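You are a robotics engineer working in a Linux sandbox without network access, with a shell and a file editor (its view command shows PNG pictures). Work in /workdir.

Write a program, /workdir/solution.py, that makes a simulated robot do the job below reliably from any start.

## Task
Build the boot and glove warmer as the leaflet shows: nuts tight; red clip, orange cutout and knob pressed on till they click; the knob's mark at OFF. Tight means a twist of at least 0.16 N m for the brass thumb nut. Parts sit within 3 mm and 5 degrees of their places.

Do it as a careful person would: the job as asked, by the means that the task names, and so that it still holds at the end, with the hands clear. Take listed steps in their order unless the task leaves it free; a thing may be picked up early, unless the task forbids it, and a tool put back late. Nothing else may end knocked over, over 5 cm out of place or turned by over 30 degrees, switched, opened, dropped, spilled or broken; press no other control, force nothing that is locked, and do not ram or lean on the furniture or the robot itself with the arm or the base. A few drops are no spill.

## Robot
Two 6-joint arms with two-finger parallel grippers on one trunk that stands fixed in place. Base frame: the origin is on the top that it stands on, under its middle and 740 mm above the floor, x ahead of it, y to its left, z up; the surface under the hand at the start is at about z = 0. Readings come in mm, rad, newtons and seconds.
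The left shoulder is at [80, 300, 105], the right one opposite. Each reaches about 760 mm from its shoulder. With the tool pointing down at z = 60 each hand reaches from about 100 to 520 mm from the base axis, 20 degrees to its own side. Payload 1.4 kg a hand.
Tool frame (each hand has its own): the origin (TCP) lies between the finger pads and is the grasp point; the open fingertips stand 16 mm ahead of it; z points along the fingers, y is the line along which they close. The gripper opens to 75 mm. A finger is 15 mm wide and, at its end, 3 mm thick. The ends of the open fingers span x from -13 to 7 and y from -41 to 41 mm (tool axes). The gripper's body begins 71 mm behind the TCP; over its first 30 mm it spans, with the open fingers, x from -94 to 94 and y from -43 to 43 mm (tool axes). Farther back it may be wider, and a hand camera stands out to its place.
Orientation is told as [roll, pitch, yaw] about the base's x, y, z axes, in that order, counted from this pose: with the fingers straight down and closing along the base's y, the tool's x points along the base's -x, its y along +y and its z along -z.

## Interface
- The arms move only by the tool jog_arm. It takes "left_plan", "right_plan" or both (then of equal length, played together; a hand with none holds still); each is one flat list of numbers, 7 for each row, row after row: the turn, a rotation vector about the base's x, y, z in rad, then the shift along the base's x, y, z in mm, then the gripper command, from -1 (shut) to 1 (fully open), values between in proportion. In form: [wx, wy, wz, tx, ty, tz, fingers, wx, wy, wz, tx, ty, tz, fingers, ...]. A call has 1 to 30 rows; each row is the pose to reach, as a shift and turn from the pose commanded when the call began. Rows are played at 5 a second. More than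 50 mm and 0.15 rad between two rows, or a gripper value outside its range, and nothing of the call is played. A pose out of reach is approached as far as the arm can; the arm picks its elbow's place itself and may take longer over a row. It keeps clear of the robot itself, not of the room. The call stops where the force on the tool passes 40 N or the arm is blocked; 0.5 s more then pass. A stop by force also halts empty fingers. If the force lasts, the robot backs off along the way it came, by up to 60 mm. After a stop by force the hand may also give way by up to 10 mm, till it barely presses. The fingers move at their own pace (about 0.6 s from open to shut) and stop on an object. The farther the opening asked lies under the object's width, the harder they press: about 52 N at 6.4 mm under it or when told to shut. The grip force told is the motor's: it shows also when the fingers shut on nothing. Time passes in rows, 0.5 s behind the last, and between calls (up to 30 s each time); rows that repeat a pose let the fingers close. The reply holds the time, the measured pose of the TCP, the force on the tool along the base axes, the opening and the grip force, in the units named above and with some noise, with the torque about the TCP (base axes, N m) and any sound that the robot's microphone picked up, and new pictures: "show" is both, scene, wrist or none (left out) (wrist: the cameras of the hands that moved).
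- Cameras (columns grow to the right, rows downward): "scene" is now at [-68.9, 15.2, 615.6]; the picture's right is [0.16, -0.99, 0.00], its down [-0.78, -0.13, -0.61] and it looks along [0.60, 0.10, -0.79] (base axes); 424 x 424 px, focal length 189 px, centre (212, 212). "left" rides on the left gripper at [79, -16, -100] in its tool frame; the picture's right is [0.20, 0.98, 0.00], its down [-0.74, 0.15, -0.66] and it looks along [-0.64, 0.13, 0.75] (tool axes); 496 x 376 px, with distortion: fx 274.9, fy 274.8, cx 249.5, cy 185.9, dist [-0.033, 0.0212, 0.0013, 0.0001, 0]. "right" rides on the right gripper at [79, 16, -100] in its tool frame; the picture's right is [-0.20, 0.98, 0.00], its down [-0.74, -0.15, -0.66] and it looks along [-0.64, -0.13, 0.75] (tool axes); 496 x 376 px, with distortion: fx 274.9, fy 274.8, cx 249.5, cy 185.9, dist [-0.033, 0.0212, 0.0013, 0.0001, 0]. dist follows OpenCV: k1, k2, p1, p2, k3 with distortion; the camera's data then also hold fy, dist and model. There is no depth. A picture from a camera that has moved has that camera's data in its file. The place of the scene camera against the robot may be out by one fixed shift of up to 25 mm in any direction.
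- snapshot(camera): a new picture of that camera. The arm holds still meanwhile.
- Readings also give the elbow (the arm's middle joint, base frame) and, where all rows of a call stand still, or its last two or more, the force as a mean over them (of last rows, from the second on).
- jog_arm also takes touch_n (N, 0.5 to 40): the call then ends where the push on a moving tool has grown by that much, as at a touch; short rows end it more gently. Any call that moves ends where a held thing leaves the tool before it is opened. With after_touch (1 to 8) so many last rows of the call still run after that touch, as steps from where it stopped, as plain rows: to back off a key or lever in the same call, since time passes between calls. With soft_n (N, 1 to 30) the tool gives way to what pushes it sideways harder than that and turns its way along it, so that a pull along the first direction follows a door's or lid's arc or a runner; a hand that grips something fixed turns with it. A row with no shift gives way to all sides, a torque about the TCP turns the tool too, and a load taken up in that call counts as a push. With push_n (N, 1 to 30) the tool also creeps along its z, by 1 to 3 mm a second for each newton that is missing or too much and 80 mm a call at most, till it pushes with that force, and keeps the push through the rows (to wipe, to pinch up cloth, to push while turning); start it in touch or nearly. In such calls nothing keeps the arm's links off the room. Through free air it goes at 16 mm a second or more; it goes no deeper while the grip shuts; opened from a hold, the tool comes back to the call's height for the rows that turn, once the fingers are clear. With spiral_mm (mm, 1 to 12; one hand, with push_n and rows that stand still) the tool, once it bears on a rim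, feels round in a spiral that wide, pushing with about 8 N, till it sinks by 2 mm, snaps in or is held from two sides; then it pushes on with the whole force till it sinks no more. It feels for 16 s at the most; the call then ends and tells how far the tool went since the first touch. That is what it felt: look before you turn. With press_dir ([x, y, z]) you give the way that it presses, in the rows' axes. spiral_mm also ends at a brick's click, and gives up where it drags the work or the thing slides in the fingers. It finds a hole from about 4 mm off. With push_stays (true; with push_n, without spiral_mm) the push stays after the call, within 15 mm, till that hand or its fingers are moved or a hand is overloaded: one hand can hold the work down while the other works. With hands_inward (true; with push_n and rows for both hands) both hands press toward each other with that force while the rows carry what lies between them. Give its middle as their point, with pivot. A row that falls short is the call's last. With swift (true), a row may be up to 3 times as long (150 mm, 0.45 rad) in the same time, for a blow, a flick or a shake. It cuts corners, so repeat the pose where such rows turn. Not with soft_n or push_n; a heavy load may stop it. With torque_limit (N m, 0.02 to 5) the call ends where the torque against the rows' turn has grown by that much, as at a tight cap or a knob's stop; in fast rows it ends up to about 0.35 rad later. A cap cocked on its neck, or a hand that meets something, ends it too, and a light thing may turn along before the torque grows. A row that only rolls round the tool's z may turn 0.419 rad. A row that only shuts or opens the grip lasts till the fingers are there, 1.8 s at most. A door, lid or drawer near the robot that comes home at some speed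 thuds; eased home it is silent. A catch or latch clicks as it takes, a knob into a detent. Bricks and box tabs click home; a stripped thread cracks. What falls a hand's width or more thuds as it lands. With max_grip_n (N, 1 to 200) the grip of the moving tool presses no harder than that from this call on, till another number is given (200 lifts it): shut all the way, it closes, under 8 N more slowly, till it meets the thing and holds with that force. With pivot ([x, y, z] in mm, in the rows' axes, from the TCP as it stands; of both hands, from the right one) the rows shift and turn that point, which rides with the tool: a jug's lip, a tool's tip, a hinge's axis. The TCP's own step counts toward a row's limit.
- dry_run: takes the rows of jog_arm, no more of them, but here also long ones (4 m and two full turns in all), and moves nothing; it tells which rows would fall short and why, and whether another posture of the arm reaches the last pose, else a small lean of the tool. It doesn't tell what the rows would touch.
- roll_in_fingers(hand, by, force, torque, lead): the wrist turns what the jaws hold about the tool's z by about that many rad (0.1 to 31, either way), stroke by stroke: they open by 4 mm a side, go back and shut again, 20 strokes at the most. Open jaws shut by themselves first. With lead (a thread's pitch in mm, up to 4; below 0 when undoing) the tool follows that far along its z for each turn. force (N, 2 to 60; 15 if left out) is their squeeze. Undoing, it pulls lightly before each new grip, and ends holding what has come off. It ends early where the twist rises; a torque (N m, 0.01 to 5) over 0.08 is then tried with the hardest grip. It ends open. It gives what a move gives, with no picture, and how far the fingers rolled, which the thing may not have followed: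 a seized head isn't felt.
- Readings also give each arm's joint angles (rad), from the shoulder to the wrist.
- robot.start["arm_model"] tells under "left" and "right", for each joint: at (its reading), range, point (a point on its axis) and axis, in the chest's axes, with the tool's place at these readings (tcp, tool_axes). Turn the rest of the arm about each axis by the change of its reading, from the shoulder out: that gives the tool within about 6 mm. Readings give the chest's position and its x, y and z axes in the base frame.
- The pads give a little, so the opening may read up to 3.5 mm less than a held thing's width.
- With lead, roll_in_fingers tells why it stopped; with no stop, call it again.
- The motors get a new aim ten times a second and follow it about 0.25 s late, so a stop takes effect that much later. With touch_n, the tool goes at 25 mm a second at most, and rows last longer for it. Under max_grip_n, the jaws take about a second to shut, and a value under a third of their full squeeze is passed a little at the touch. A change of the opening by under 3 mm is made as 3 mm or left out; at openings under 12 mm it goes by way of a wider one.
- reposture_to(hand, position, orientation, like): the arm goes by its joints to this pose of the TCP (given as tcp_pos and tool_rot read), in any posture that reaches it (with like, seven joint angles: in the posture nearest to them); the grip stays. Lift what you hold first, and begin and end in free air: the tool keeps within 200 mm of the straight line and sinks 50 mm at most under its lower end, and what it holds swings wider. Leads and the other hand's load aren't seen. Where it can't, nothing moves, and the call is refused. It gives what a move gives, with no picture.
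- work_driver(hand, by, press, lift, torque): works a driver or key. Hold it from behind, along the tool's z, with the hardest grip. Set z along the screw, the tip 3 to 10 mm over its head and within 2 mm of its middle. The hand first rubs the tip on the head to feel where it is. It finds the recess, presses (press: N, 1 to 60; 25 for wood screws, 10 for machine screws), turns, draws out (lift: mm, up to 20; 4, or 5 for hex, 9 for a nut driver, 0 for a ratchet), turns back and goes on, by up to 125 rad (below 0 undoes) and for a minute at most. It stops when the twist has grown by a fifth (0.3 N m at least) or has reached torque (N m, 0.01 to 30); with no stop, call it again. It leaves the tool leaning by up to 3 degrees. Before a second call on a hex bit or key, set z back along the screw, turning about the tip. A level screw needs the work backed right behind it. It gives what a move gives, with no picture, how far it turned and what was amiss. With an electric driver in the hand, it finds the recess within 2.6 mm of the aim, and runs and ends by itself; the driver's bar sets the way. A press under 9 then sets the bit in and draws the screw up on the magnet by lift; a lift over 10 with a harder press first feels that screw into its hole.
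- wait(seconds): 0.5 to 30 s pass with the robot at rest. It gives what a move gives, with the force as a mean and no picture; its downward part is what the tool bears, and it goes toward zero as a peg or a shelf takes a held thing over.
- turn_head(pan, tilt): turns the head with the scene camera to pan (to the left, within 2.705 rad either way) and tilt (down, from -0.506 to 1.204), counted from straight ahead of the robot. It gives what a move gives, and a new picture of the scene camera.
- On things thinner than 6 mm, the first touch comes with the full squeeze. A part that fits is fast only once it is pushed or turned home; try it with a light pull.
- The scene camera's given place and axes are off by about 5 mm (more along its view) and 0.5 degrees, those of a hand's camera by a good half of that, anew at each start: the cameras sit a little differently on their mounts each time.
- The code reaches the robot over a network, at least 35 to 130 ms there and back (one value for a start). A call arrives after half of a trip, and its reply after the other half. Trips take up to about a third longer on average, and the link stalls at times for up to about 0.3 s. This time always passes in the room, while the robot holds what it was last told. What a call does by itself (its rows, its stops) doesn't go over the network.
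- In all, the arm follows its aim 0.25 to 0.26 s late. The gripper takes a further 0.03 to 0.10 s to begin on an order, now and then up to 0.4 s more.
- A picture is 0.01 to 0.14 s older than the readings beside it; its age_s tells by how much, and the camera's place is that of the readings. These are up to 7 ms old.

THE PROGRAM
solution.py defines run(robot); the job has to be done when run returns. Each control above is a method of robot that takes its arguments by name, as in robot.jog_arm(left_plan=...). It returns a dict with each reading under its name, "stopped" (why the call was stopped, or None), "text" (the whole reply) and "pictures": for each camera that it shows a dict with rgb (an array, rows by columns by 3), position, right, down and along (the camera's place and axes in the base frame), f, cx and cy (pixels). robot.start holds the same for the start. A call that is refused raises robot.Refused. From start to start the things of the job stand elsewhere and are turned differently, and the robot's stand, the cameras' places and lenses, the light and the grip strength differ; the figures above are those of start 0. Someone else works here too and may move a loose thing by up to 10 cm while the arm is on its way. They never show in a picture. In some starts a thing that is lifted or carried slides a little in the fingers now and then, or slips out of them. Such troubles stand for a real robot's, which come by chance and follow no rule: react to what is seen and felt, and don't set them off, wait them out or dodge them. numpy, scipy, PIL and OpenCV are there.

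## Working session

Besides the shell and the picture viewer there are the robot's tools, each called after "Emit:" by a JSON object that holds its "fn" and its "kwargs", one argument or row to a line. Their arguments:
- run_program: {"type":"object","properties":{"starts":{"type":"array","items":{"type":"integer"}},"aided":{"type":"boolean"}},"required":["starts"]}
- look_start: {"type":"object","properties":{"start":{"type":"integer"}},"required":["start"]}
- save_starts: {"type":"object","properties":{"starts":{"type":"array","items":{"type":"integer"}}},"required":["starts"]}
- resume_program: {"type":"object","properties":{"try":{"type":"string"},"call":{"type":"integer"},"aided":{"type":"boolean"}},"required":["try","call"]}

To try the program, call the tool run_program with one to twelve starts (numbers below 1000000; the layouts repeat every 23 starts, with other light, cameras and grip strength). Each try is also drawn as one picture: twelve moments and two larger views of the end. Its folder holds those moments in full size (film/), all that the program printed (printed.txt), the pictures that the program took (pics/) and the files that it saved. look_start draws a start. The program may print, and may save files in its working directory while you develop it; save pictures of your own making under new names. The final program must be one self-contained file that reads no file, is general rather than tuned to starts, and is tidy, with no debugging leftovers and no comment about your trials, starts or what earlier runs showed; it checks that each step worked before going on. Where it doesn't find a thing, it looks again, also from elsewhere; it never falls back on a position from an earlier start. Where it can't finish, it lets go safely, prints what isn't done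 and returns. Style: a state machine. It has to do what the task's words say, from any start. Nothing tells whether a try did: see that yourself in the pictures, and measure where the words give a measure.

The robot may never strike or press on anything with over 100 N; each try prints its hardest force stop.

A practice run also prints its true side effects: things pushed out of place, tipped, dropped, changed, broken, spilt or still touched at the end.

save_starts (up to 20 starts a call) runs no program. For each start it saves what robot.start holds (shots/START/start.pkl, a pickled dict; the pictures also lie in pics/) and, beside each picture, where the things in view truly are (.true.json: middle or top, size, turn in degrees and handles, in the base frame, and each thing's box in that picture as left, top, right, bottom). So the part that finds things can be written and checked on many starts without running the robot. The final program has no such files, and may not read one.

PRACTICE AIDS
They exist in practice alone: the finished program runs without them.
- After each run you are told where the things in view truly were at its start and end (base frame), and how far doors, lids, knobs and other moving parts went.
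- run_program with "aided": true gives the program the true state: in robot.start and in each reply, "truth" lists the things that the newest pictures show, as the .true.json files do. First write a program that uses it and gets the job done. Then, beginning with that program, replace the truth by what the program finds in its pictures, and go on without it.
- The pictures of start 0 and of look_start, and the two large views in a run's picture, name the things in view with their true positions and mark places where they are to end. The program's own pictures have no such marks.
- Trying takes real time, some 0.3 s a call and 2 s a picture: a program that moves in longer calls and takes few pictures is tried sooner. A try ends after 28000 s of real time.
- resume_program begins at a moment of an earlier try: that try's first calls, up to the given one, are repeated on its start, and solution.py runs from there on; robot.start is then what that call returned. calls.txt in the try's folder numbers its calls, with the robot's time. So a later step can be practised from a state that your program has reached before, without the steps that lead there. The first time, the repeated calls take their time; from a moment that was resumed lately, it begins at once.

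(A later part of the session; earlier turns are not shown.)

```bash
cd /workdir && cat src/c_models.py
```

```text
# ---------------------------------------------------------------- the fixtures, in the frame of the case's middle

BOARD_TOP = 6.0
FLOOR, RIM, CONSOLE_TOP, GUIDE_TOP, STUD_TOP = 12.0, 66.0, 36.0, 28.0, 88.0
SPINDLE, SOCKET, SHAFT = (0, 62), (54, 5), (-110, 0)
STUDS = ((0, 108), (0, -108))
HEATER_SLOT, DUST_SLOT, CHARCOAL_SLOT = (5, 12.6), (-36, 6.6), (-72, 8.6)
TABLE = np.array([[-410, -605], [380, 605]])


def case_solid():
    pieces = [Box((-130, -80), (-65, 65), (BOARD_TOP, CONSOLE_TOP), "white", fillet=1.0),
              Box((-127, -82), (-60, 60), (CONSOLE_TOP - 0.01, CONSOLE_TOP), "black", solid=False),
              Box((-76, 76), (-126, 126), (BOARD_TOP, FLOOR), "silver", drawn=False),
              Tube(14, (FLOOR, 22), xy=SPINDLE), Tube(3, (22, 56), xy=SPINDLE),
              Tube(11.5, (FLOOR, 22), bore=8.5, xy=SOCKET), Tube(3, (CONSOLE_TOP, 46), xy=SHAFT)]
    for s in (-1, 1):
        pieces += [Box((76 * s, 80 * s), (-120, 120), (BOARD_TOP, RIM), "white", fillet=1.0),
                   Box((-70, 70), (126 * s, 130 * s), (BOARD_TOP, RIM), "white", fillet=1.0)]
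        pieces += [Tube(10, (BOARD_TOP, RIM), "white", xy=(70 * s, 120 * t), drawn=False) for t in (-1, 1)]
        for y, half in (HEATER_SLOT, DUST_SLOT, CHARCOAL_SLOT):
            pieces.append(Box((28.6 * s, 31.6 * s), (y - half - 3, y + half + 3), (FLOOR, GUIDE_TOP), "white"))
            pieces += [Box((12.4 * s, 28.6 * s), (y + half * t, y + (half + 3) * t), (FLOOR, GUIDE_TOP), "white")
                       for t in (-1, 1)]
    for stud in STUDS:
        pieces += [Tube(7, (FLOOR, RIM), xy=stud), Tube(4, (RIM, STUD_TOP), xy=stud)]
    return Solid(*pieces, spacing=3.0)


CASE = case_solid()
BULK = Solid(Box((-80, 80), (-130, 130), (0, RIM)))
BOARD = Solid(Box((-155, 155), (-425, 425), (0, BOARD_TOP), "board"), spacing=8.0)
PEGS = Solid(*[Tube(radius, (BOARD_TOP, 22), "black", xy=(120, y), fillet=1.0)
               for y, radius in ((180, 9.3), (250, 9.3), (320, 12.3), (390, 12.3))])

# The leaflet leans back on its stand; its frame lies under the middle of its lower edge.
LEANING = pose((0, 0, 6), about(Y, rad(30)))
SHEET = Solid(Box((0, 3), (-210, 210), (0, 297), "white"), spacing=10.0)
LEAFLET = Solid(Hull([(x, y, z) for y in (-213, 213) for x, z in ((-5, 0), (-3, 8), (147, 267), (190, 0))]))
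LEAFLET_PLACE = pose((174, 0, 0))

# The head's post and the arms' feet, in the base frame.
TRUNK = Solid(Tube(48, (0, 30)), Box((-110, 25), (-30, 30), (0, 700)),
              *[piece for side in (-1, 1) for piece in (Box((22, 96), (198 * side, 402 * side), (0, 22)),
                                                        Tube(58, (0, 140), xy=(60, 300 * side)))])


# ---------------------------------------------------------------- the hand

# A finger in sections: tool z, front and back along tool x, thickness.
FINGER = np.array([[16.5, 6.5, -6, 2.8], [-12, 6.5, -25, 6.6], [-48, 7, -58, 23], [-64, 8.5, -94, 24]])
WIDEST = 75.0


def hand_solid(opening):
    pieces = [Hull(list(itertools.product((8.5, -94), (-62, 62), (-63, -100))))]
    for side, k in itertools.product((-1, 1), range(len(FINGER) - 1)):
        pieces.append(Hull([(x, side * (opening / 2 + y), z) for z, front, back, thick in FINGER[k:k + 2]
                            for x in (front, back) for y in (0, thick)]))
    return Solid(*pieces)


@cache
def hand_balls(hand, opening):
    """Rows of centre and radius that fill the hand, in the tool's frame."""
    balls = []
    for z in (15, 11, 7, 2, -3, -9, -15, -22, -30, -39, -49, -58):
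        front, back, thick = (np.interp(-z, -FINGER[:, 0], column) for column in FINGER.T[1:])
        count = int((front - back - thick) / max(4.5, 0.7 * thick)) + 2
        balls += [(x, side * (opening + thick) / 2, z, thick / 2) for side in (-1, 1)
                  for x in np.linspace(back + thick / 2, front - thick / 2, count)]
    half = max(46, opening / 2 + 24)
    balls += [(x, y, -82, 19) for x in (-76, -54, -32, -10) for y in np.linspace(18 - half, half - 18, 4)]
    balls += [(x, y, z, 4) for x in (-91, 6) for y in np.linspace(3 - half, half - 3, 5) for z in (-67, -97)]
    lens, side = np.array([79, -16 * SIDE[hand], -100]), SIDE[hand]
    sides = np.array([[0.2 * side, 0.98, 0], [-0.74, 0.15 * side, -0.66], [-0.64, 0.13 * side, 0.75]])
    balls += [(*(lens + np.array(corner) @ sides), 9)
              for corner in itertools.product((-15, 0, 15), (-15, 0, 15), (-5, -19))]
    balls += [(-44, 0, -122, 44), (-44, 0, -166, 50), (10, -6 * side, -118, 26), (48, -12 * side, -120, 26)]
    return np.array(balls)


def arm_balls(hand, q, opening, load=None):
    """Centres (..., n, 3) and radii of the balls that fill an arm, its hand and a load (balls in the tool's frame)."""
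    tool, joints, _ = linkage(hand, q)
    riding = hand_balls(hand, round(opening))
    riding = riding if load is None else np.vstack([riding, load])
    shares = np.array([[0.4, 0.6, 0, 0], [0, 1, 0, 0], [0, 0.75, 0.25, 0], [0, 0.5, 0.5, 0], [0, 0.25, 0.75, 0],
                       [0, 0, 1, 0]])
    centres = np.concatenate([shares @ joints[..., 1:5, :], carry(tool, riding[:, :3])], -2)
    return centres, np.r_[[50, 70, 60, 55, 50, 48], riding[:, 3]]


# ---------------------------------------------------------------- the parts, each upright on its own origin

UPRIGHT, UPSIDE_DOWN, ON_ITS_SIDE, ON_ITS_END = np.eye(3), about(X, np.pi), about(X, np.pi / 2), about(Y, np.pi / 2)
ALL_ROUND = about(Z, rad(np.arange(0, 360, 15)))
HALF_TURNS = np.array([np.eye(3), about(Z, np.pi), about(X, np.pi), about(Y, np.pi)])


class Kind:
    """A kind of part: its solid, the turns that leave it alike, the ways it can lie and be held.

    A hold is a direction of closing (a turn about the part's z), a width, heights on the part's axis and depths
    in the fingers. The grasps come as an array of tool poses: one row for each way of holding, with its alike copies.
    """

    def __init__(self, name, solid, alike, rests, holds, pitches=np.arange(-135, 136, 7.5)):
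        self.name, self.solid, self.rests, self.holds, self.pitches = name, solid, rests, holds, pitches
        self.colour = solid.pieces[0].colour
        self.middle = (solid.lo + solid.hi) / 2
        self.size = solid.hi - solid.lo
        self.round = isinstance(solid.pieces[0], Tube)
        self.alike = pose(self.middle - alike @ self.middle, alike)

    @cached_property
    def grasps(self):
        """Tool poses in the part's frame, widths and costs."""
        rows = []
        for yaw, width, heights, depths in self.holds:
            for height, depth, pitch in itertools.product(heights, depths, rad(self.pitches)):
                rot = about(Z, yaw) @ about(Y, pitch) @ DOWN
                tool = pose(height * Z - rot @ (-1.5, 0, depth), rot)
                balls = hand_balls("left", round(width + 8))
                if (self.solid.distance(carry(tool, balls[:, :3])) - balls[:, 3]).min() > 2:
                    rows.append((self.alike @ tool, width, 0.03 * depth + 0.1 * heights.index(height)))
        return tuple(np.array(column) for column in zip(*rows))

    def resting(self, rot, middle, ground):
        """The pose in which the part, turned by rot, lies on the ground with its middle over a point."""
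        if self.round:
            height = (abs(rot[2, 2]) * self.size[2] + np.sqrt(max(0, 1 - rot[2, 2] ** 2)) * self.size[0]) / 2
        else:
            height = np.abs(rot[2]) @ self.size / 2
        return pose(np.r_[middle[:2], ground + height] - rot @ self.middle, rot)

    def middle_of(self, T):
        return carry(T, [self.middle])[..., 0, :]


def block(name, colour, thickness, height, face):
    solid = Solid(Box((-28, 28), (-thickness / 2, thickness / 2), (0, height), colour, fillet=1.0),
                  Box((-24.5, 24.5), (-thickness / 2 - 0.02, thickness / 2 + 0.02), (3.5, height - 3.5), face,
                      drawn=False, solid=False))
    holds = [(0, thickness, [height - 12, height - 6], [6]),
             (np.pi / 2, 56, [height - 12, height / 2], [6, 11, 14, 16])]
    return Kind(name, solid, HALF_TURNS, (UPRIGHT, ON_ITS_SIDE, ON_ITS_END), holds)


def pipe(name, radius, length):
    solid = Solid(Tube(radius, (0, length), "white", bore=radius - 3, fillet=1.0), spacing=3.0)
    holds = [(0, 2 * radius, [length - 14, length - 35, length / 2], [2, 10])]
    return Kind(name, solid, np.concatenate([ALL_ROUND, ALL_ROUND @ UPSIDE_DOWN]), (UPRIGHT, ON_ITS_SIDE), holds)


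def nozzle(name, colour, radius):
    solid = Solid(Tube(radius, (0, 52), colour, fillet=0.5, dome=radius - 1.5),
                  Tube(radius - 3.5, (-0.02, 0), solid=False))
    return Kind(name, solid, ALL_ROUND, (UPRIGHT, ON_ITS_SIDE), [(0, 2 * radius, [27, 18], [2, 9])])


EVERY_WAY = (UPRIGHT, ON_ITS_SIDE, UPSIDE_DOWN)
CUTOUT = Kind("orange cutout", Solid(Tube(8, (0, 30), "orange", fillet=1.0),
                                     Tube(8.02, (3, 11), "silver", solid=False), spacing=1.5),
              ALL_ROUND, EVERY_WAY, [(0, 16, [22, 26, 15], [8, 11, 13])])
FAN = Kind("fan wheel", Solid(Tube(28, (26.5, 28), "white", bore=20), Tube(28, (0, 1.5), "white"),
                              Tube(8.7, (1.5, 28), "white", bore=3.7), Tube(27, (1.5, 26.5), bore=21, drawn=False)),
           ALL_ROUND, EVERY_WAY, [(0, 56, [16, 21], [6, 11])])
HEATER = block("heater", "copper", 24, 40, "silver")
CLIP = Kind("red clip", Solid(Tube(8, (0, 12), "red", fillet=1.0), Tube(3, (-0.02, 0), "black", solid=False),
                              spacing=1.5),
            ALL_ROUND, EVERY_WAY, [(0, 16, [7, 9], [11, 13])])
DUST_FILTER = block("dust filter", "green", 12, 46, "white")
CHARCOAL_FILTER = block("charcoal filter", "black", 16, 46, "black")
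DECK_TOP = RIM + 4
LONG_SOCKETS, SHORT_SOCKETS = ((42, 52), (42, -52)), ((-42, 52), (-42, -52))
DECK = Kind("deck", Solid(Box((-80, 80), (-130, 130), (0, 4), "black"),
                          Box((-7, 7), (-22, 22), (4, 32), "black", fillet=2.5, drawn=False),
                          *[Tube(20, (4, 24), "blue", bore=16.5, xy=xy, fillet=0.5) for xy in LONG_SOCKETS],
                          *[Tube(17, (4, 24), "yellow", bore=13.5, xy=xy, fillet=0.5) for xy in SHORT_SOCKETS],
                          *[Tube(5, (3.99, 4), xy=xy, solid=False) for xy in STUDS], spacing=3.5),
            HALF_TURNS[:1], (UPRIGHT,), [(yaw, 14, [19], [6]) for yaw in (np.pi / 2, -np.pi / 2)],
            np.arange(-45, 46, 7.5))
KNOB = Kind("knob", Solid(Tube(13.8, (0, 19), "white", fillet=0.5), Tube(3, (-0.02, 0), "black", solid=False),
                          Box((1.5, 13), (-1.3, 1.3), (18.99, 19.02), "red", solid=False), spacing=2.0),
            HALF_TURNS[:1], EVERY_WAY, [(yaw, 28, [11], [10]) for yaw in rad(np.arange(0, 360, 15))],
            np.arange(-135, 136, 15))
NUT = Kind("thumb nut", Solid(Tube(14.8, (5, 16), "brass", bore=4.2, fillet=0.5), Tube(10, (0, 5), "brass", bore=4.2),
                              spacing=2.0),
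           ALL_ROUND, EVERY_WAY, [(0, 30, [10], [10, 13])])
SHORT_PIPE, LONG_PIPE = pipe("short pipe", 13, 90), pipe("long pipe", 16, 150)
YELLOW_NOZZLE, BLUE_NOZZLE = nozzle("yellow nozzle", "yellow", 17), nozzle("blue nozzle", "blue", 20)


@dataclass(eq=False)
class Step:
    """A part to fit: its seat in the case's frame, how deep it goes in, and the push that takes it home."""
    kind: Kind
    seat: np.ndarray
    depth: float
    push: float


NOZZLE_DEPTH = 20.0
STEPS = [Step(CUTOUT, pose((*SOCKET, FLOOR)), 10, 28),
         Step(FAN, pose((*SPINDLE, 22)), 34, 8),
         Step(HEATER, pose((0, HEATER_SLOT[0], FLOOR)), 16, 8),
         Step(CLIP, pose((*SPINDLE, 50)), 6, 28),
         Step(DUST_FILTER, pose((0, DUST_SLOT[0], FLOOR)), 16, 8),
         Step(CHARCOAL_FILTER, pose((0, CHARCOAL_SLOT[0], FLOOR)), 16, 8),
         Step(DECK, pose((0, 0, RIM)), 22, 5),
         Step(KNOB, pose((*SHAFT, CONSOLE_TOP + 1)), 9, 28),
         *[Step(NUT, pose((*xy, DECK_TOP)), 18, 3) for xy in STUDS],
         *[Step(SHORT_PIPE, pose((*xy, DECK_TOP)), 20, 20) for xy in SHORT_SOCKETS],
         *[Step(LONG_PIPE, pose((*xy, DECK_TOP)), 20, 20) for xy in LONG_SOCKETS],
         *[Step(YELLOW_NOZZLE, pose((*xy, DECK_TOP + 90 - NOZZLE_DEPTH)), NOZZLE_DEPTH, 20) for xy in SHORT_SOCKETS],
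         *[Step(BLUE_NOZZLE, pose((*xy, DECK_TOP + 150 - NOZZLE_DEPTH)), NOZZLE_DEPTH, 20) for xy in LONG_SOCKETS]]
KIT = Counter(step.kind for step in STEPS)
```

```bash
cd /workdir && cat src/d_view.py
```

```text
# ---------------------------------------------------------------- pictures and edge fitting

def camera_of(picture):
    """The pose of a picture's camera as the robot reads it."""
    u, _, vt = np.linalg.svd(np.array([picture["right"], picture["down"], picture["along"]], float).T)
    return pose(picture["position"], u @ vt)


class View:
    """A picture with the pose of its camera; for a hand's camera also the hand and its joint angles."""

    def __init__(self, picture, camera, hand=None, q=None, drift=None, tool=None, opening=0.0):
        self.rgb, self.camera, self.hand, self.q, self.drift = picture["rgb"], camera, hand, q, drift
        self.focal = np.array([picture["f"], picture.get("fy", picture["f"])], float)
        self.centre = np.array([picture["cx"], picture["cy"]], float)
        self.lens = np.array(picture.get("dist", np.zeros(5)), float)
        self.size = np.array(self.rgb.shape[1::-1])
        self.opening, self.fingers = opening, None if tool is None else hand_solid(opening)
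        self.tool_in_camera = None if tool is None else inv(camera) @ tool
        self.sighting = None

    @property
    def eye(self):
        return at(self.camera)

    @property
    def tool(self):
        return self.camera @ self.tool_in_camera

    def project(self, points):
        """Pixels of points; those behind the camera or far to its side land outside the picture."""
        local = (points - self.eye) @ axes(self.camera)
        flat = local[..., :2] / np.maximum(local[..., 2:], np.maximum(norm(local[..., :2])[..., None] / 3, 1e-3))
        x, y, r2 = flat[..., 0], flat[..., 1], (flat ** 2).sum(-1)
        k1, k2, p1, p2, k3 = self.lens
        skew = np.stack([2 * p1 * x * y + p2 * (r2 + 2 * x * x), p1 * (r2 + 2 * y * y) + 2 * p2 * x * y], -1)
        return (flat * (1 + r2 * (k1 + r2 * (k2 + r2 * k3)))[..., None] + skew) * self.focal + self.centre

    def rays(self, pixels):
        pixels = np.asarray(pixels, float)
        flat = cv2.undistortPoints(((pixels - self.centre) / self.focal).reshape(-1, 1, 2), np.eye(3), self.lens)
        return unit(np.c_[flat[:, 0], np.ones(len(flat))] @ axes(self.camera).T).reshape(pixels.shape[:-1] + (3,))

    def on_plane(self, pixels, height):
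        rays = self.rays(pixels)
        return self.eye + rays * (height - self.eye[2]) / np.minimum(rays[..., 2:], -1e-3)

    def framed(self, pixels, border=3):
        return ((pixels > border) & (pixels < self.size - 1 - border)).all(-1)

    def shows(self, points, others=()):
        """Which points are in the picture and hidden neither by the hand nor by the other (solid, pose) pairs."""
        seen = self.framed(self.project(points))
        for solid, T, slack in [(s, T, 0.1) for s, T in others] + (
                [(self.fingers, self.tool, -1.0)] if self.fingers else []):
            if seen.any():
                back = inv(T)
                seen[seen] = ~solid.hides(carry(back, points[seen]), carry(back, [self.eye])[0], slack)
        return seen

    @property
    def grid(self):
        """The middles of the picture's blocks of 2 x 2 pixels."""
        return 2.0 * np.dstack(np.indices(self.size[::-1] // 2)[::-1]) + 0.5

    @cached_property
    def open_to_view(self):
        """For each block, whether it is well clear of the hand."""
        back, rays = inv(self.tool), self.rays(self.grid[::2, ::2])
        hidden = self.fingers.hides(carry(back, self.eye + 400 * rays.reshape(-1, 3)), carry(back, [self.eye])[0], -3.0)
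        return ~hidden.reshape(rays.shape[:2]).repeat(2, 0).repeat(2, 1)

    @property
    @lru_cache(6)
    def slopes(self):
        smooth = cv2.GaussianBlur(self.rgb.astype(np.float32), (0, 0), 0.6)
        return cv2.Scharr(smooth, -1, 1, 0, scale=1 / 32), cv2.Scharr(smooth, -1, 0, 1, scale=1 / 32)

    @cached_property
    def grain(self):
        """The slope that mere noise has in this picture."""
        return max(0.8, float(np.median(np.sqrt((self.slopes[0][::4, ::4] ** 2).mean(-1)))))

    def edge_maps(self):
        """Blurred edge strength for each of eight directions."""
        maps = []
        for angle in np.arange(8) * np.pi / 8:
            across = np.sqrt(((self.slopes[0] * np.cos(angle) + self.slopes[1] * np.sin(angle)) ** 2).mean(-1))
            along = np.sqrt(((self.slopes[1] * np.cos(angle) - self.slopes[0] * np.sin(angle)) ** 2).mean(-1))
            strength = np.clip((across - along - self.grain) / (4 * self.grain), 0, 1).astype(np.float32)
            maps.append(cv2.GaussianBlur(strength, (0, 0), 2.0) - cv2.GaussianBlur(strength, (0, 0), 9.0))
        return np.array(maps)

    def edge_samples(self, solid, T, others=()):
        """Points, pixels and picture normals of a solid's visible edges, and each pixel's rate across its edge."""
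        points, tangents, _ = solid.edges(carry(inv(T), [self.eye])[0])
        points, tangents = carry(T, points), tangents @ axes(T).T
        seen = self.shows(points, others)
        points, tangents = points[seen], tangents[seen]
        pixels = self.project(points)
        rates = (self.project(points[:, None] + 0.01 * np.eye(3)) - pixels[:, None]) * 100
        along = unit(np.einsum("nk,nkj->nj", tangents, rates))
        normals = np.c_[-along[:, 1], along[:, 0]]
        return points, pixels, normals, np.einsum("nkj,nj->nk", rates, normals)

    def edge_peaks(self, pixels, normals, reach):
        """Offsets and weights of the three strongest edges across each sample."""
        steps = np.arange(-reach - 0.5, reach + 0.6, 0.5)
        grid = (pixels[:, None] + normals[:, None] * steps[:, None]).astype(np.float32)
        slope = sum(cv2.remap(s, grid[..., 0], grid[..., 1], cv2.INTER_CUBIC) * normals[:, k, None, None]
                    for k, s in enumerate(self.slopes))
        slope = np.sqrt((slope ** 2).mean(-1))
        before, here, after = slope[:, :-2], slope[:, 1:-1], slope[:, 2:]
        peaks = np.where((here > before) & (here >= after), here, 0)
        offsets = steps[1:-1] + 0.25 * (before - after) / np.minimum(before - 2 * here + after, -1e-6)
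        best = np.argsort(-peaks, 1)[:, :3]
        peaks, offsets = np.take_along_axis(peaks, best, 1), np.take_along_axis(offsets, best, 1)
        weights = np.clip((peaks / self.grain - 1.5) / 4, 0, 1) * np.sqrt(peaks / np.maximum(peaks[:, :1], 1e-6))
        return np.where(peaks > 0, offsets, 0), weights


@dataclass
class Fit:
    T: np.ndarray
    info: np.ndarray      # what the pictures tell about a nudge of T
    support: float        # share of the edge samples that lie on an edge of the picture
    count: int


def fit_edges(views, solids, T, info, others=(), reaches=(4, 2, 1.5), start=None):
    """Fits the pose of solids that share a frame to the edges in the views.

    T is the expected pose and info the inverse covariance of its nudge. The search begins at start, or at T.
    """
    current = T if start is None else start
    seen, support, count = np.zeros((6, 6)), 0.0, 0
    for reach in reaches:
        rows, offsets, weights = [], [], []
        for view, solid in itertools.product(views, solids):
            rest = [(other, current) for other in solids if other is not solid]
            points, pixels, normals, rates = view.edge_samples(solid, current, list(others) + rest)
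            if len(points):
                offset, weight = view.edge_peaks(pixels, normals, reach)
                rows.append(np.c_[np.cross(points - at(current), rates), rates])
                offsets.append(offset)
                weights.append(weight)
        if not rows:
            return Fit(current, np.zeros((6, 6)), 0.0, 0)
        rows, offsets, weights = np.vstack(rows), np.vstack(offsets), np.vstack(weights)
        step, so_far = np.zeros(6), gap(T, current)
        for spread in np.geomspace(reach / 2, max(0.45, reach / 6), 6):
            misses = offsets - (rows @ step)[:, None]
            likely = weights * np.exp(-0.5 * (misses / spread) ** 2)
            share = likely / (likely.sum(1, keepdims=True) + 0.25)
            seen = rows.T @ (rows * share.sum(1, keepdims=True))
            step = np.linalg.solve(seen + info, rows.T @ (share * offsets).sum(1) - info @ so_far)
        current = nudged(current, step)
        misses = offsets - (rows @ step)[:, None]
        support, count = float((weights * np.exp(-0.5 * (misses / 0.7) ** 2)).max(1).mean()), len(rows)
    return Fit(current, seen, support, count)


def certainty(turns, shifts, rot=np.eye(3)):
    """Inverse covariance of a nudge from its standard deviations (degrees, mm) along the axes rot."""
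    both = np.kron(np.eye(2), rot)
    return both @ np.diag(np.r_[rad(np.broadcast_to(turns, 3)), np.broadcast_to(shifts, 3)] ** -2.0) @ both.T


def lever(arm):
    """Turns a nudge about one point into the same nudge about a point that lies arm further."""
    out = np.eye(6)
    out[3:, :3] = np.cross(np.eye(3), arm).T
    return out


def scan_camera(view, solids, span):
    """Camera poses, turned by up to span pixels, from which the fixtures' edges fall best on the picture's."""
    found = [view.edge_samples(solid, np.eye(4)) for solid in solids]
    pixels, normals = (np.vstack([f[k] for f in found]) for k in (1, 2))
    if len(pixels) < 60:
        return []
    pick = np.linspace(0, len(pixels) - 1, min(len(pixels), 350)).astype(int)
    pixels, bins = pixels[pick], np.round(heading(normals[pick]) * 8 / np.pi).astype(int) % 8
    pans = np.stack(np.meshgrid(*[np.arange(-span, span + 1, 3.0)] * 2), -1).reshape(-1, 2) / view.focal
    flat = (pixels - view.centre) / view.focal
    ranked, maps = [], view.edge_maps()
    for roll, zoom in itertools.product(rad([-4, -2, 0, 2, 4]), (0.94, 1, 1.06)):
        rots = turn(np.c_[pans[:, 1], -pans[:, 0], np.full(len(pans), roll)])
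        local = np.c_[flat.mean(0) + (flat - flat.mean(0)) * zoom, np.ones(len(flat))] @ rots
        spots = np.round(local[..., :2] / local[..., 2:] * view.focal + view.centre).astype(int)
        inside = view.framed(spots, 0)
        spots = np.clip(spots, 0, view.size - 1)
        scores = (maps[bins, spots[..., 1], spots[..., 0]] * inside).mean(1)
        ranked.append((scores.max(), pose(view.eye / zoom, axes(view.camera) @ rots[scores.argmax()])))
    return [camera for _, camera in sorted(ranked, key=lambda entry: -entry[0])[:5]]


# ---------------------------------------------------------------- self-calibration

class Calibration:
    """Where the tools and cameras truly are in the case's frame, learnt from the pictures of the case and board.

    For each arm: the joints' zero errors, their give under the arm's weight, their play, the camera's mount and
    the arm's footing. The last three unknowns are the case's heading and place in the base frame.
    """
    ARM_MEAN = np.r_[np.zeros(6), [0, 8e-4, 0.001, 0.005, 0.008, 0], [0.0025, 2e-4, 0, 6e-4, 8e-4, 8e-4], np.zeros(6),
                     [0, -0.015, 0, 0, 0, 0]]
    ARM_SPREAD = np.r_[[0.01, 0.01, 0.012, 0.04, 0.03, 0.03], [1e-6, 3e-4, 3e-4, 0.002, 0.002, 1e-6],
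                       [7e-4, 3e-4, 3e-4, 5e-4, 5e-4, 5e-4], [0.005] * 3, [2.0] * 3, [0.01, 0.01, 1e-6, 7, 7, 3]]
    UNMODELLED = np.diag(np.r_[rad([0.08] * 3), [0.35] * 3] ** 2)

    def __init__(self, mounts, case):
        self.mounts, self.sightings = mounts, []
        self.prior = np.r_[self.ARM_MEAN, self.ARM_MEAN, heading(axes(case) @ X), at(case)[:2]]
        self.spread = np.r_[self.ARM_SPREAD, self.ARM_SPREAD, 0.03, 20, 20]
        self.values, self.covariance = self.prior.copy(), np.diag(self.spread ** 2)

    def _own(self, hand, values):
        start = 30 * HANDS.index(hand)
        return np.split((self.values if values is None else values)[..., start:start + 30], 5, -1)

    def base(self, values=None):
        """The robot's base frame."""
        values = self.values if values is None else values
        return inv(pose(values[..., -2:] @ np.eye(2, 3), about(Z, values[..., -3])))

    def footing(self, hand, values=None):
        """The frame in which an arm's kinematics hold."""
        return self.base(values) @ nudged(pose(base_of(hand)), self._own(hand, values)[4]) @ pose(-base_of(hand))

    def bend(self, hand, q, drift=0.0, values=None):
        """What to add to read joint angles to get the true ones; drift is the way that each last moved."""
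        zero, give, play = self._own(hand, values)[:3]
        return zero + give * weight_torque(hand, q) - play * drift

    def mount(self, hand, values=None):
        error = self._own(hand, values)[3]
        return self.mounts[hand] @ pose(error[..., 3:], turn(error[..., :3]))

    def tool(self, hand, q, drift=0.0, values=None):
        return self.footing(hand, values) @ forward(hand, q + self.bend(hand, q, drift, values))

    def camera(self, hand, q, drift=0.0, values=None):
        return self.tool(hand, q, drift, values) @ self.mount(hand, values)

    def _rates(self, hand, q, drift):
        """The cameras' poses, and how their nudges follow the unknowns."""
        steps = 1e-3 * self.spread
        seen = self.camera(hand, q, drift, (self.values + np.r_[np.zeros((1, len(steps))), np.diag(steps)])[:, None])
        return seen[0], np.moveaxis(gap(seen[:1], seen[1:]), 0, -1) / steps

    def doubt(self, view):
        """Covariance of the nudge of the view's camera."""
        rates = self._rates(view.hand, view.q[None], view.drift[None])[1][0]
        return rates @ self.covariance @ rates.T + self.UNMODELLED

    def slack(self, view):
        """By how many pixels things may lie off where the view expects them."""
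        doubt = self.doubt(view)
        return view.focal[0] * np.sqrt(np.trace(doubt[:3, :3]) + np.trace(doubt[3:, 3:]) / 300 ** 2)

    def sight(self, view, solids, others=()):
        """Finds the view's camera from solids that lie in the case's frame. Gives a Fit of the camera."""
        expected, slack, to_case = view.camera, self.slack(view), lever(-view.eye)
        info = np.linalg.inv(4 * to_case @ self.doubt(view) @ to_case.T)
        starts = scan_camera(view, solids, min(66, 3 * np.ceil(slack))) if slack > 4 else [expected]
        fits = []
        for start in starts:
            moved = expected @ inv(start)
            fits.append(fit_edges([view], solids, np.eye(4), info, [(s, moved @ T) for s, T in others],
                                  (7, 4, 2.5, 1.5) if slack > 4 else (4, 2, 1.5), moved))
        if not fits:
            return Fit(expected, np.zeros((6, 6)), 0.0, 0)
        best = max(fits, key=lambda fit: fit.support)
        return Fit(inv(best.T) @ expected, to_case.T @ best.info @ to_case, best.support, best.count)

    def learn(self, view, fit):
        """Adds a sighting and solves for the unknowns again."""
        info = np.linalg.inv(np.linalg.inv(fit.info / 4 + 1e-6 * np.eye(6)) + self.UNMODELLED)
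        self.sightings.append((view.hand, view.q, view.drift, fit.T, info))
        for _ in range(2 if len(self.sightings) < 20 else 1):
            normal, pull = np.diag(self.spread ** -2), (self.prior - self.values) / self.spread ** 2
            for hand in HANDS:
                own = [sighting[1:] for sighting in self.sightings if sighting[0] == hand]
                if own:
                    q, drift, seen, info = (np.array(column) for column in zip(*own))
                    expected, rates = self._rates(hand, q, drift)
                    miss = gap(expected, seen)
                    trust = info / (1 + np.einsum("ni,nij,nj->n", miss, info, miss) / 40)[:, None, None] ** 0.5
                    weighted = np.einsum("nik,nij->nkj", rates, trust)
                    normal = normal + np.einsum("nkj,njl->kl", weighted, rates)
                    pull = pull + np.einsum("nkj,nj->k", weighted, miss)
            self.covariance = np.linalg.inv(normal)
            self.values = self.values + self.covariance @ pull
```

```bash
cd /workdir && cat src/e_detect.py
```

```text
# ---------------------------------------------------------------- finding the case

def find_case(view):
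    """The case's pose in the base frame from the head's picture, by the dark board on the pale table; or None."""
    cell, corner, shape = 5.0, np.array([-200.0, -1000.0]), (220, 400)
    ground = np.dstack([*(np.indices(shape) * cell + corner[:, None, None]), np.full(shape, BOARD_TOP)])
    pixels = view.project(ground).astype(np.float32)
    red, green, blue = np.moveaxis(np.log(cv2.remap(view.rgb, pixels, None, cv2.INTER_LINEAR) + 4.0), -1, 0)
    near = (np.abs(ground[..., 0] - 250) < 250) & (np.abs(ground[..., 1]) < 400)
    table = near & (green > np.percentile(green[near], 45)) & (red - blue > np.percentile((red - blue)[near], 45))
    shade, redness, warmth = (m - np.median(m[table]) for m in (green, red - green, green - blue))
    wood = (np.abs(shade) < 0.3) & (np.abs(redness) < 0.07) & (np.abs(warmth) < 0.1)
    board = (shade < -0.35) & (shade > -1.4) & (redness > 0.1) & (warmth < 0.05)
    evidence = (board.astype(np.float32) - wood) * view.framed(pixels)
    offsets = np.dstack(np.indices((201, 201)) - 100) * cell
    best = (0.2, None)
    for yaw in rad(np.arange(-60, 61, 2)):
        beyond = (np.abs(offsets @ about(Z, yaw)[:2, :2]) - BOARD.hi[:2]).max(-1)
        template = np.where(np.abs(beyond) < 50, -np.sign(beyond), 0).astype(np.float32)
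        scores = cv2.filter2D(evidence, -1, template / np.abs(template).sum(), borderType=cv2.BORDER_CONSTANT)
        if scores.max() > best[0]:
            spot = corner + cell * np.array(np.unravel_index(scores.argmax(), shape))
            best = scores.max(), pose(np.r_[spot, 0], about(Z, yaw))
    return best[1]


def find_leaflet(views):
    def fitted(start):
        return fit_edges(views, [SHEET], start, certainty([0.1, 0.1, 3], [15, 15, 0.2]), [(BULK, HERE)], (8, 4, 2))

    outline = carry(LEAFLET_PLACE @ LEANING, SHEET.rims[:, :3])
    views = sorted(views, key=lambda view: -view.shows(outline).sum())[:6]
    best = max((fitted(shifted(LEAFLET_PLACE @ LEANING, (x, y, 0))) for x in (-4, 10) for y in range(-70, 71, 14)),
               key=lambda fit: fit.support)
    return fitted(best.T).T @ inv(LEANING) if best.support > 0.4 else LEAFLET_PLACE


# ---------------------------------------------------------------- finding the parts

UNKNOWN = COLOURS.index("any")


def on_table(points):
    return ((points[..., :2] > TABLE[0]) & (points[..., :2] < TABLE[1])).all(-1)


class Scene:
    """A view's pixels sorted by colour, and the depth and colour of what is known to stand in it."""

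    def __init__(self, view, things):
        self.view, self.rays = view, view.rays(view.grid).astype(np.float32)
        self.depth = view.eye[2] / np.maximum(-self.rays[..., 2], 1e-3)
        self.backdrop = np.where(on_table(view.eye + self.rays * self.depth[..., None]), 0, UNKNOWN).astype(np.uint8)
        self.depth[~view.open_to_view] = 0
        for solid, T in things:
            self.add(solid, T)
        self.labels = self.sort_pixels()

    def add(self, solid, T):
        eye = carry(inv(T), [self.view.eye])[0]
        for piece in solid.bulk:
            corners = self.view.project(carry(T, list(itertools.product(*zip(piece.lo, piece.hi))))) / 2
            (left, top), (right, bottom) = np.maximum([corners.min(0) - 2, corners.max(0) + 3], 0).astype(int)
            window = np.s_[top:bottom, left:right]
            depth = piece.entry(eye, self.rays[window] @ axes(T) + 1e-9, -0.5)
            nearer = depth < self.depth[window]
            self.depth[window][nearer] = depth[nearer]
            self.backdrop[window][nearer] = COLOURS.index(piece.colour)

    def sort_pixels(self):
        tones = np.log(cv2.GaussianBlur(self.view.rgb.astype(np.float32), (0, 0), 0.6) + 8) @ TONES
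        ground = (self.backdrop < 2) & (self.depth > 0)
        casts = tones[::2, ::2][ground] - np.array([PAINTS["wood"][0], PAINTS["board"][0]])[self.backdrop[ground], :3]
        casts = casts[(np.abs(casts - WOOD_TONE) < [0.6, 0.12, 0.12]).all(1)]
        tones = np.moveaxis(tones - (np.median(casts, 0) if len(casts) > 150 else WOOD_TONE), -1, 0).astype(np.float32)
        misfits = [np.minimum(*[sum(np.log(spread) + 3 * np.log1p(((tone - mean) / spread) ** 2 / 5)
                                    for tone, mean, spread in zip(tones, blob[:3], blob[3:])) for blob in blobs])
                   for blobs in PAINTS.values()]
        return np.argmin(misfits, 0).astype(np.uint8)

    def sample(self, points):
        """For each point: the colour of its pixel, whether it is in plain view, and the colour of what lies behind."""
        pixels = self.view.project(points)
        column, row = np.moveaxis(np.clip(pixels + 0.5, 0, self.view.size - 1).astype(int), -1, 0)
        seen = self.view.framed(pixels, 0) & (norm(points - self.view.eye) < self.depth[row // 2, column // 2] + 4)
        return self.labels[row, column], seen, self.backdrop[row // 2, column // 2]


def evidence(scenes, kind, T):
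    """For each pose of a part: by how many pixels the scenes speak for it, and how many could."""
    points, normals, colours, areas = kind.solid.dots
    points, normals = carry(T, points), normals @ np.swapaxes(axes(T), -1, -2)
    total, possible = np.zeros((2, len(T)))
    for scene in scenes:
        sight = scene.view.eye - points
        pixels = np.einsum("hnk,hnk->hn", sight, normals) * areas * scene.view.focal[0] ** 2 / norm(sight) ** 3
        poses, dots = np.nonzero(pixels > 0)
        labels, seen, behind = scene.sample(points[poses, dots])
        worth = AGREEMENT[colours[dots], labels, behind]
        pixels = pixels[poses, dots] * (seen & np.isfinite(worth))
        total += np.bincount(poses, pixels * np.nan_to_num(worth), len(T))
        possible += np.bincount(poses, pixels, len(T))
    return total, possible


def ground_under(points):
    return np.where((np.abs(points[..., :2]) < BOARD.hi[:2]).all(-1), BOARD_TOP, 0.0)


def laid(kind, rot, middle):
    """Poses in which a part, turned by rot, touches the table or the board with its middle over a point."""
    T = pose(np.c_[middle[:, :2], np.zeros(len(middle))] - rot @ kind.middle, rot)
    points = carry(T, kind.solid.balls[:, :3])
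    return shifted(T, np.outer((ground_under(points) - points[..., 2]).max(1), Z))


def best_scenes(scenes, point, count):
    """The scenes that show a place best."""
    around = point + 18 * np.array([X, -X, Y, -Y, Z])
    worth = np.array([scene.sample(around)[1].mean() / norm(scene.view.eye - point) for scene in scenes])
    return [scenes[k] for k in np.argsort(-worth)[:count] if worth[k] > 0]


def guess_pose(scenes, kind, rest, spot, rng):
    """The pose near a spot in which a part that rests this way agrees best with the colours."""
    turning = not (kind.round and abs(rest[2, 2]) > 0.9 and len(kind.alike) > 1)
    count = 160 if turning else 50
    spread = np.ptp(kind.solid.corners @ rest.T, axis=0)[:2].max() / 4 + 3
    rot = about(Z, rng.uniform(0, 2 * np.pi, count)) @ rest
    middle = spot + rng.normal(0, spread, (count, 3))
    for shift, yaw, tilt in ((0.5, 16, 0), (0.3, 9, 0), (0.15, 5, 5), (0.1, 3, 5), (0.05, 2, 3), (0, 0, 0)):
        T = laid(kind, rot, middle)
        scores = evidence(scenes, kind, T)[0]
        best = np.argsort(-scores)[:5]
        if scores[best[0]] < 0 and yaw < 10:
            break
        keep = np.r_[best, best[rng.integers(0, 5, count // 4) // 2], best[rng.integers(0, 5, count // 8)]]
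        fresh = (np.arange(len(keep)) >= 5)[:, None]
        flips = about(Z, np.pi * (rng.random(len(keep)) < 0.25) * fresh[:, 0])
        rot = turn(rng.normal(0, rad([tilt, tilt, yaw]), (len(keep), 3)) * fresh) @ flips @ rot[keep]
        middle = middle[keep] + rng.normal(0, shift * spread + 0.5, (len(keep), 3)) * fresh
    return T[best[0]], scores[best[0]]


def likely_spots(scenes, kinds, area):
    """For each kind, the spots within an area (two corners) over which its colour gathers."""
    cell = 5.0
    flat = np.dstack(np.meshgrid(*[np.arange(low, high, cell) for low, high in np.transpose(area)], indexing="ij"))
    points = np.stack([np.dstack([flat, ground_under(flat) + height]) for height in (4, 13, 30)])
    votes = {kind.colour: np.zeros(points.shape[:3], np.float32) for kind in kinds}
    views = np.zeros(points.shape[:3])
    for scene in scenes:
        labels, seen, behind = scene.sample(points)
        views += seen
        for colour, tally in votes.items():
            tally += seen * np.nan_to_num(AGREEMENT[COLOURS.index(colour), labels, behind])
    spots = {}
    for kind in kinds:
        share = np.maximum(votes[kind.colour] / (views + 1), 0)[:1 if kind is DECK else 3].mean(0)
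        share = cv2.GaussianBlur(share, (0, 0), np.median(kind.size) / cell / 4)
        peaks = np.argwhere((share == cv2.dilate(share, np.ones((7, 7)))) & (share > 0.04))
        peaks = peaks[np.argsort(-share[tuple(peaks.T)])][:14 if kind.colour == "white" else 6]
        spots[kind] = points[1][tuple(peaks.T)]
    return spots


def refine(views, kind, T, others, turns=(5, 5, 8), shifts=(3, 3, 1.5)):
    """Fits a part to the edges in the views, from a pose that is known to about so many degrees and mm."""
    to_middle = lever(kind.middle_of(T) - at(T))
    info = to_middle.T @ certainty(turns, shifts) @ to_middle
    return fit_edges(views, [kind.solid], T, info, others, (3, 2, 1.5))


def rested(views, kind, T, others):
    """Fits a part that lies on the table or the board: flat on a face if that fits as well as tilted."""
    def lowered(rot, T):
        return laid(kind, rot[None], kind.middle_of(T)[None])[0]

    free = refine(views, kind, T, others, (6, 6, 8), (3, 3, 2))
    free = refine(views, kind, lowered(axes(free.T), free.T), others, (2, 2, 4), (2, 2, 0.3))
    up = axes(free.T)[2]
    faces = np.array([Z, -Z, unit(up * [1, 1, 0])] if kind.round else [X, -X, Y, -Y, Z, -Z])
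    face = axes(free.T) @ faces[np.argmax(faces @ up)]
    flat = refine(views, kind, lowered(aligning(face, Z) @ axes(free.T), free.T), others, (0.02, 0.02, 4), (2, 2, 0.02))
    return flat if flat.support > free.support - 0.04 else free


def with_mark(views, T):
    """The knob's pose, turned about its axis to where the views show its red mark."""
    turns = T @ pose(rot=about(Z, rad(np.arange(0, 360, 3))))
    points = carry(turns, [(r, y, 19) for r in (5, 7, 9, 11) for y in (-0.7, 0.7)])
    redness = np.zeros(len(turns))
    for view in views:
        if view.shows(points[:, -1]).all() and (view.eye - points[0, 0]) @ axes(T)[:, 2] > 0:
            rgb = np.log(cv2.remap(view.rgb, view.project(points).astype(np.float32), None, cv2.INTER_LINEAR) + 8.0)
            redness += (rgb[..., 0] - rgb[..., 1]).mean(1)
    return turns[redness.argmax()]


@dataclass(eq=False)
class Guess:
    score: float
    kind: Kind
    T: np.ndarray
    rest: np.ndarray
    scenes: list
    judged: bool = False


def find_parts(scenes, wanted, area, others, rng):
    """Looks within an area for the wanted numbers of each kind, the plainest first. Gives (kind, pose) pairs."""
    def judged(kind, T, near):
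        fit = rested([scene.view for scene in near], kind, T, others)
        (total,), (possible,) = evidence(near, kind, fit.T[None])
        print('  ?',kind.name,round(total),round(total/possible,2),round(fit.support,2),kind.middle_of(fit.T),fit.T[2,2].round(2))
        plausible = total > max(0.3 * possible, 30) and fit.support > 0.35
        return total * (0.5 + fit.support) / 1.5 * plausible, fit.T

    guesses, found, wanted, others = [], [], Counter(wanted), list(others)
    for kind, spots in likely_spots(scenes, list(wanted), area).items():
        for spot in spots:
            near = best_scenes(scenes, spot, 5)
            for rest in kind.rests if near else ():
                T, score = guess_pose(near, kind, rest, spot, rng)
                guesses.append(Guess(score, kind, T, rest, near))
    while guesses:
        guess = max(guesses, key=lambda guess: guess.score * (1 if guess.rest is UPRIGHT else 0.93))
        kind, near = guess.kind, guess.scenes
        if wanted[kind] <= 0 or guess.score <= 0:
            guesses.remove(guess)
        elif not guess.judged:
            (guess.score, guess.T), guess.judged = judged(kind, guess.T, near), True
        else:
            guesses.remove(guess)
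            print(kind.name, round(guess.score), kind.middle_of(guess.T))
            found.append((kind, with_mark([scene.view for scene in near], guess.T) if kind is KNOB else guess.T))
            others.append((kind.solid, guess.T))
            wanted[kind] -= 1
            for scene in scenes:
                scene.add(kind.solid, guess.T)
            for rival in guesses:
                middle = rival.kind.middle_of(rival.T)
                if wanted[rival.kind] > 0 and norm(middle - kind.middle_of(guess.T)) < 120 + kind.size.max() / 2:
                    score = evidence(rival.scenes, rival.kind, rival.T[None])[0][0]
                    if 0 < score < 0.7 * rival.score:
                        rival.T, score = guess_pose(rival.scenes, rival.kind, rival.rest, middle, rng)
                    inside = kind.solid.distance(carry(inv(guess.T) @ rival.T, rival.kind.solid.dots[0])) < 0
                    rival.score, rival.judged = score * (inside.mean() < 0.1), False
    return found
```

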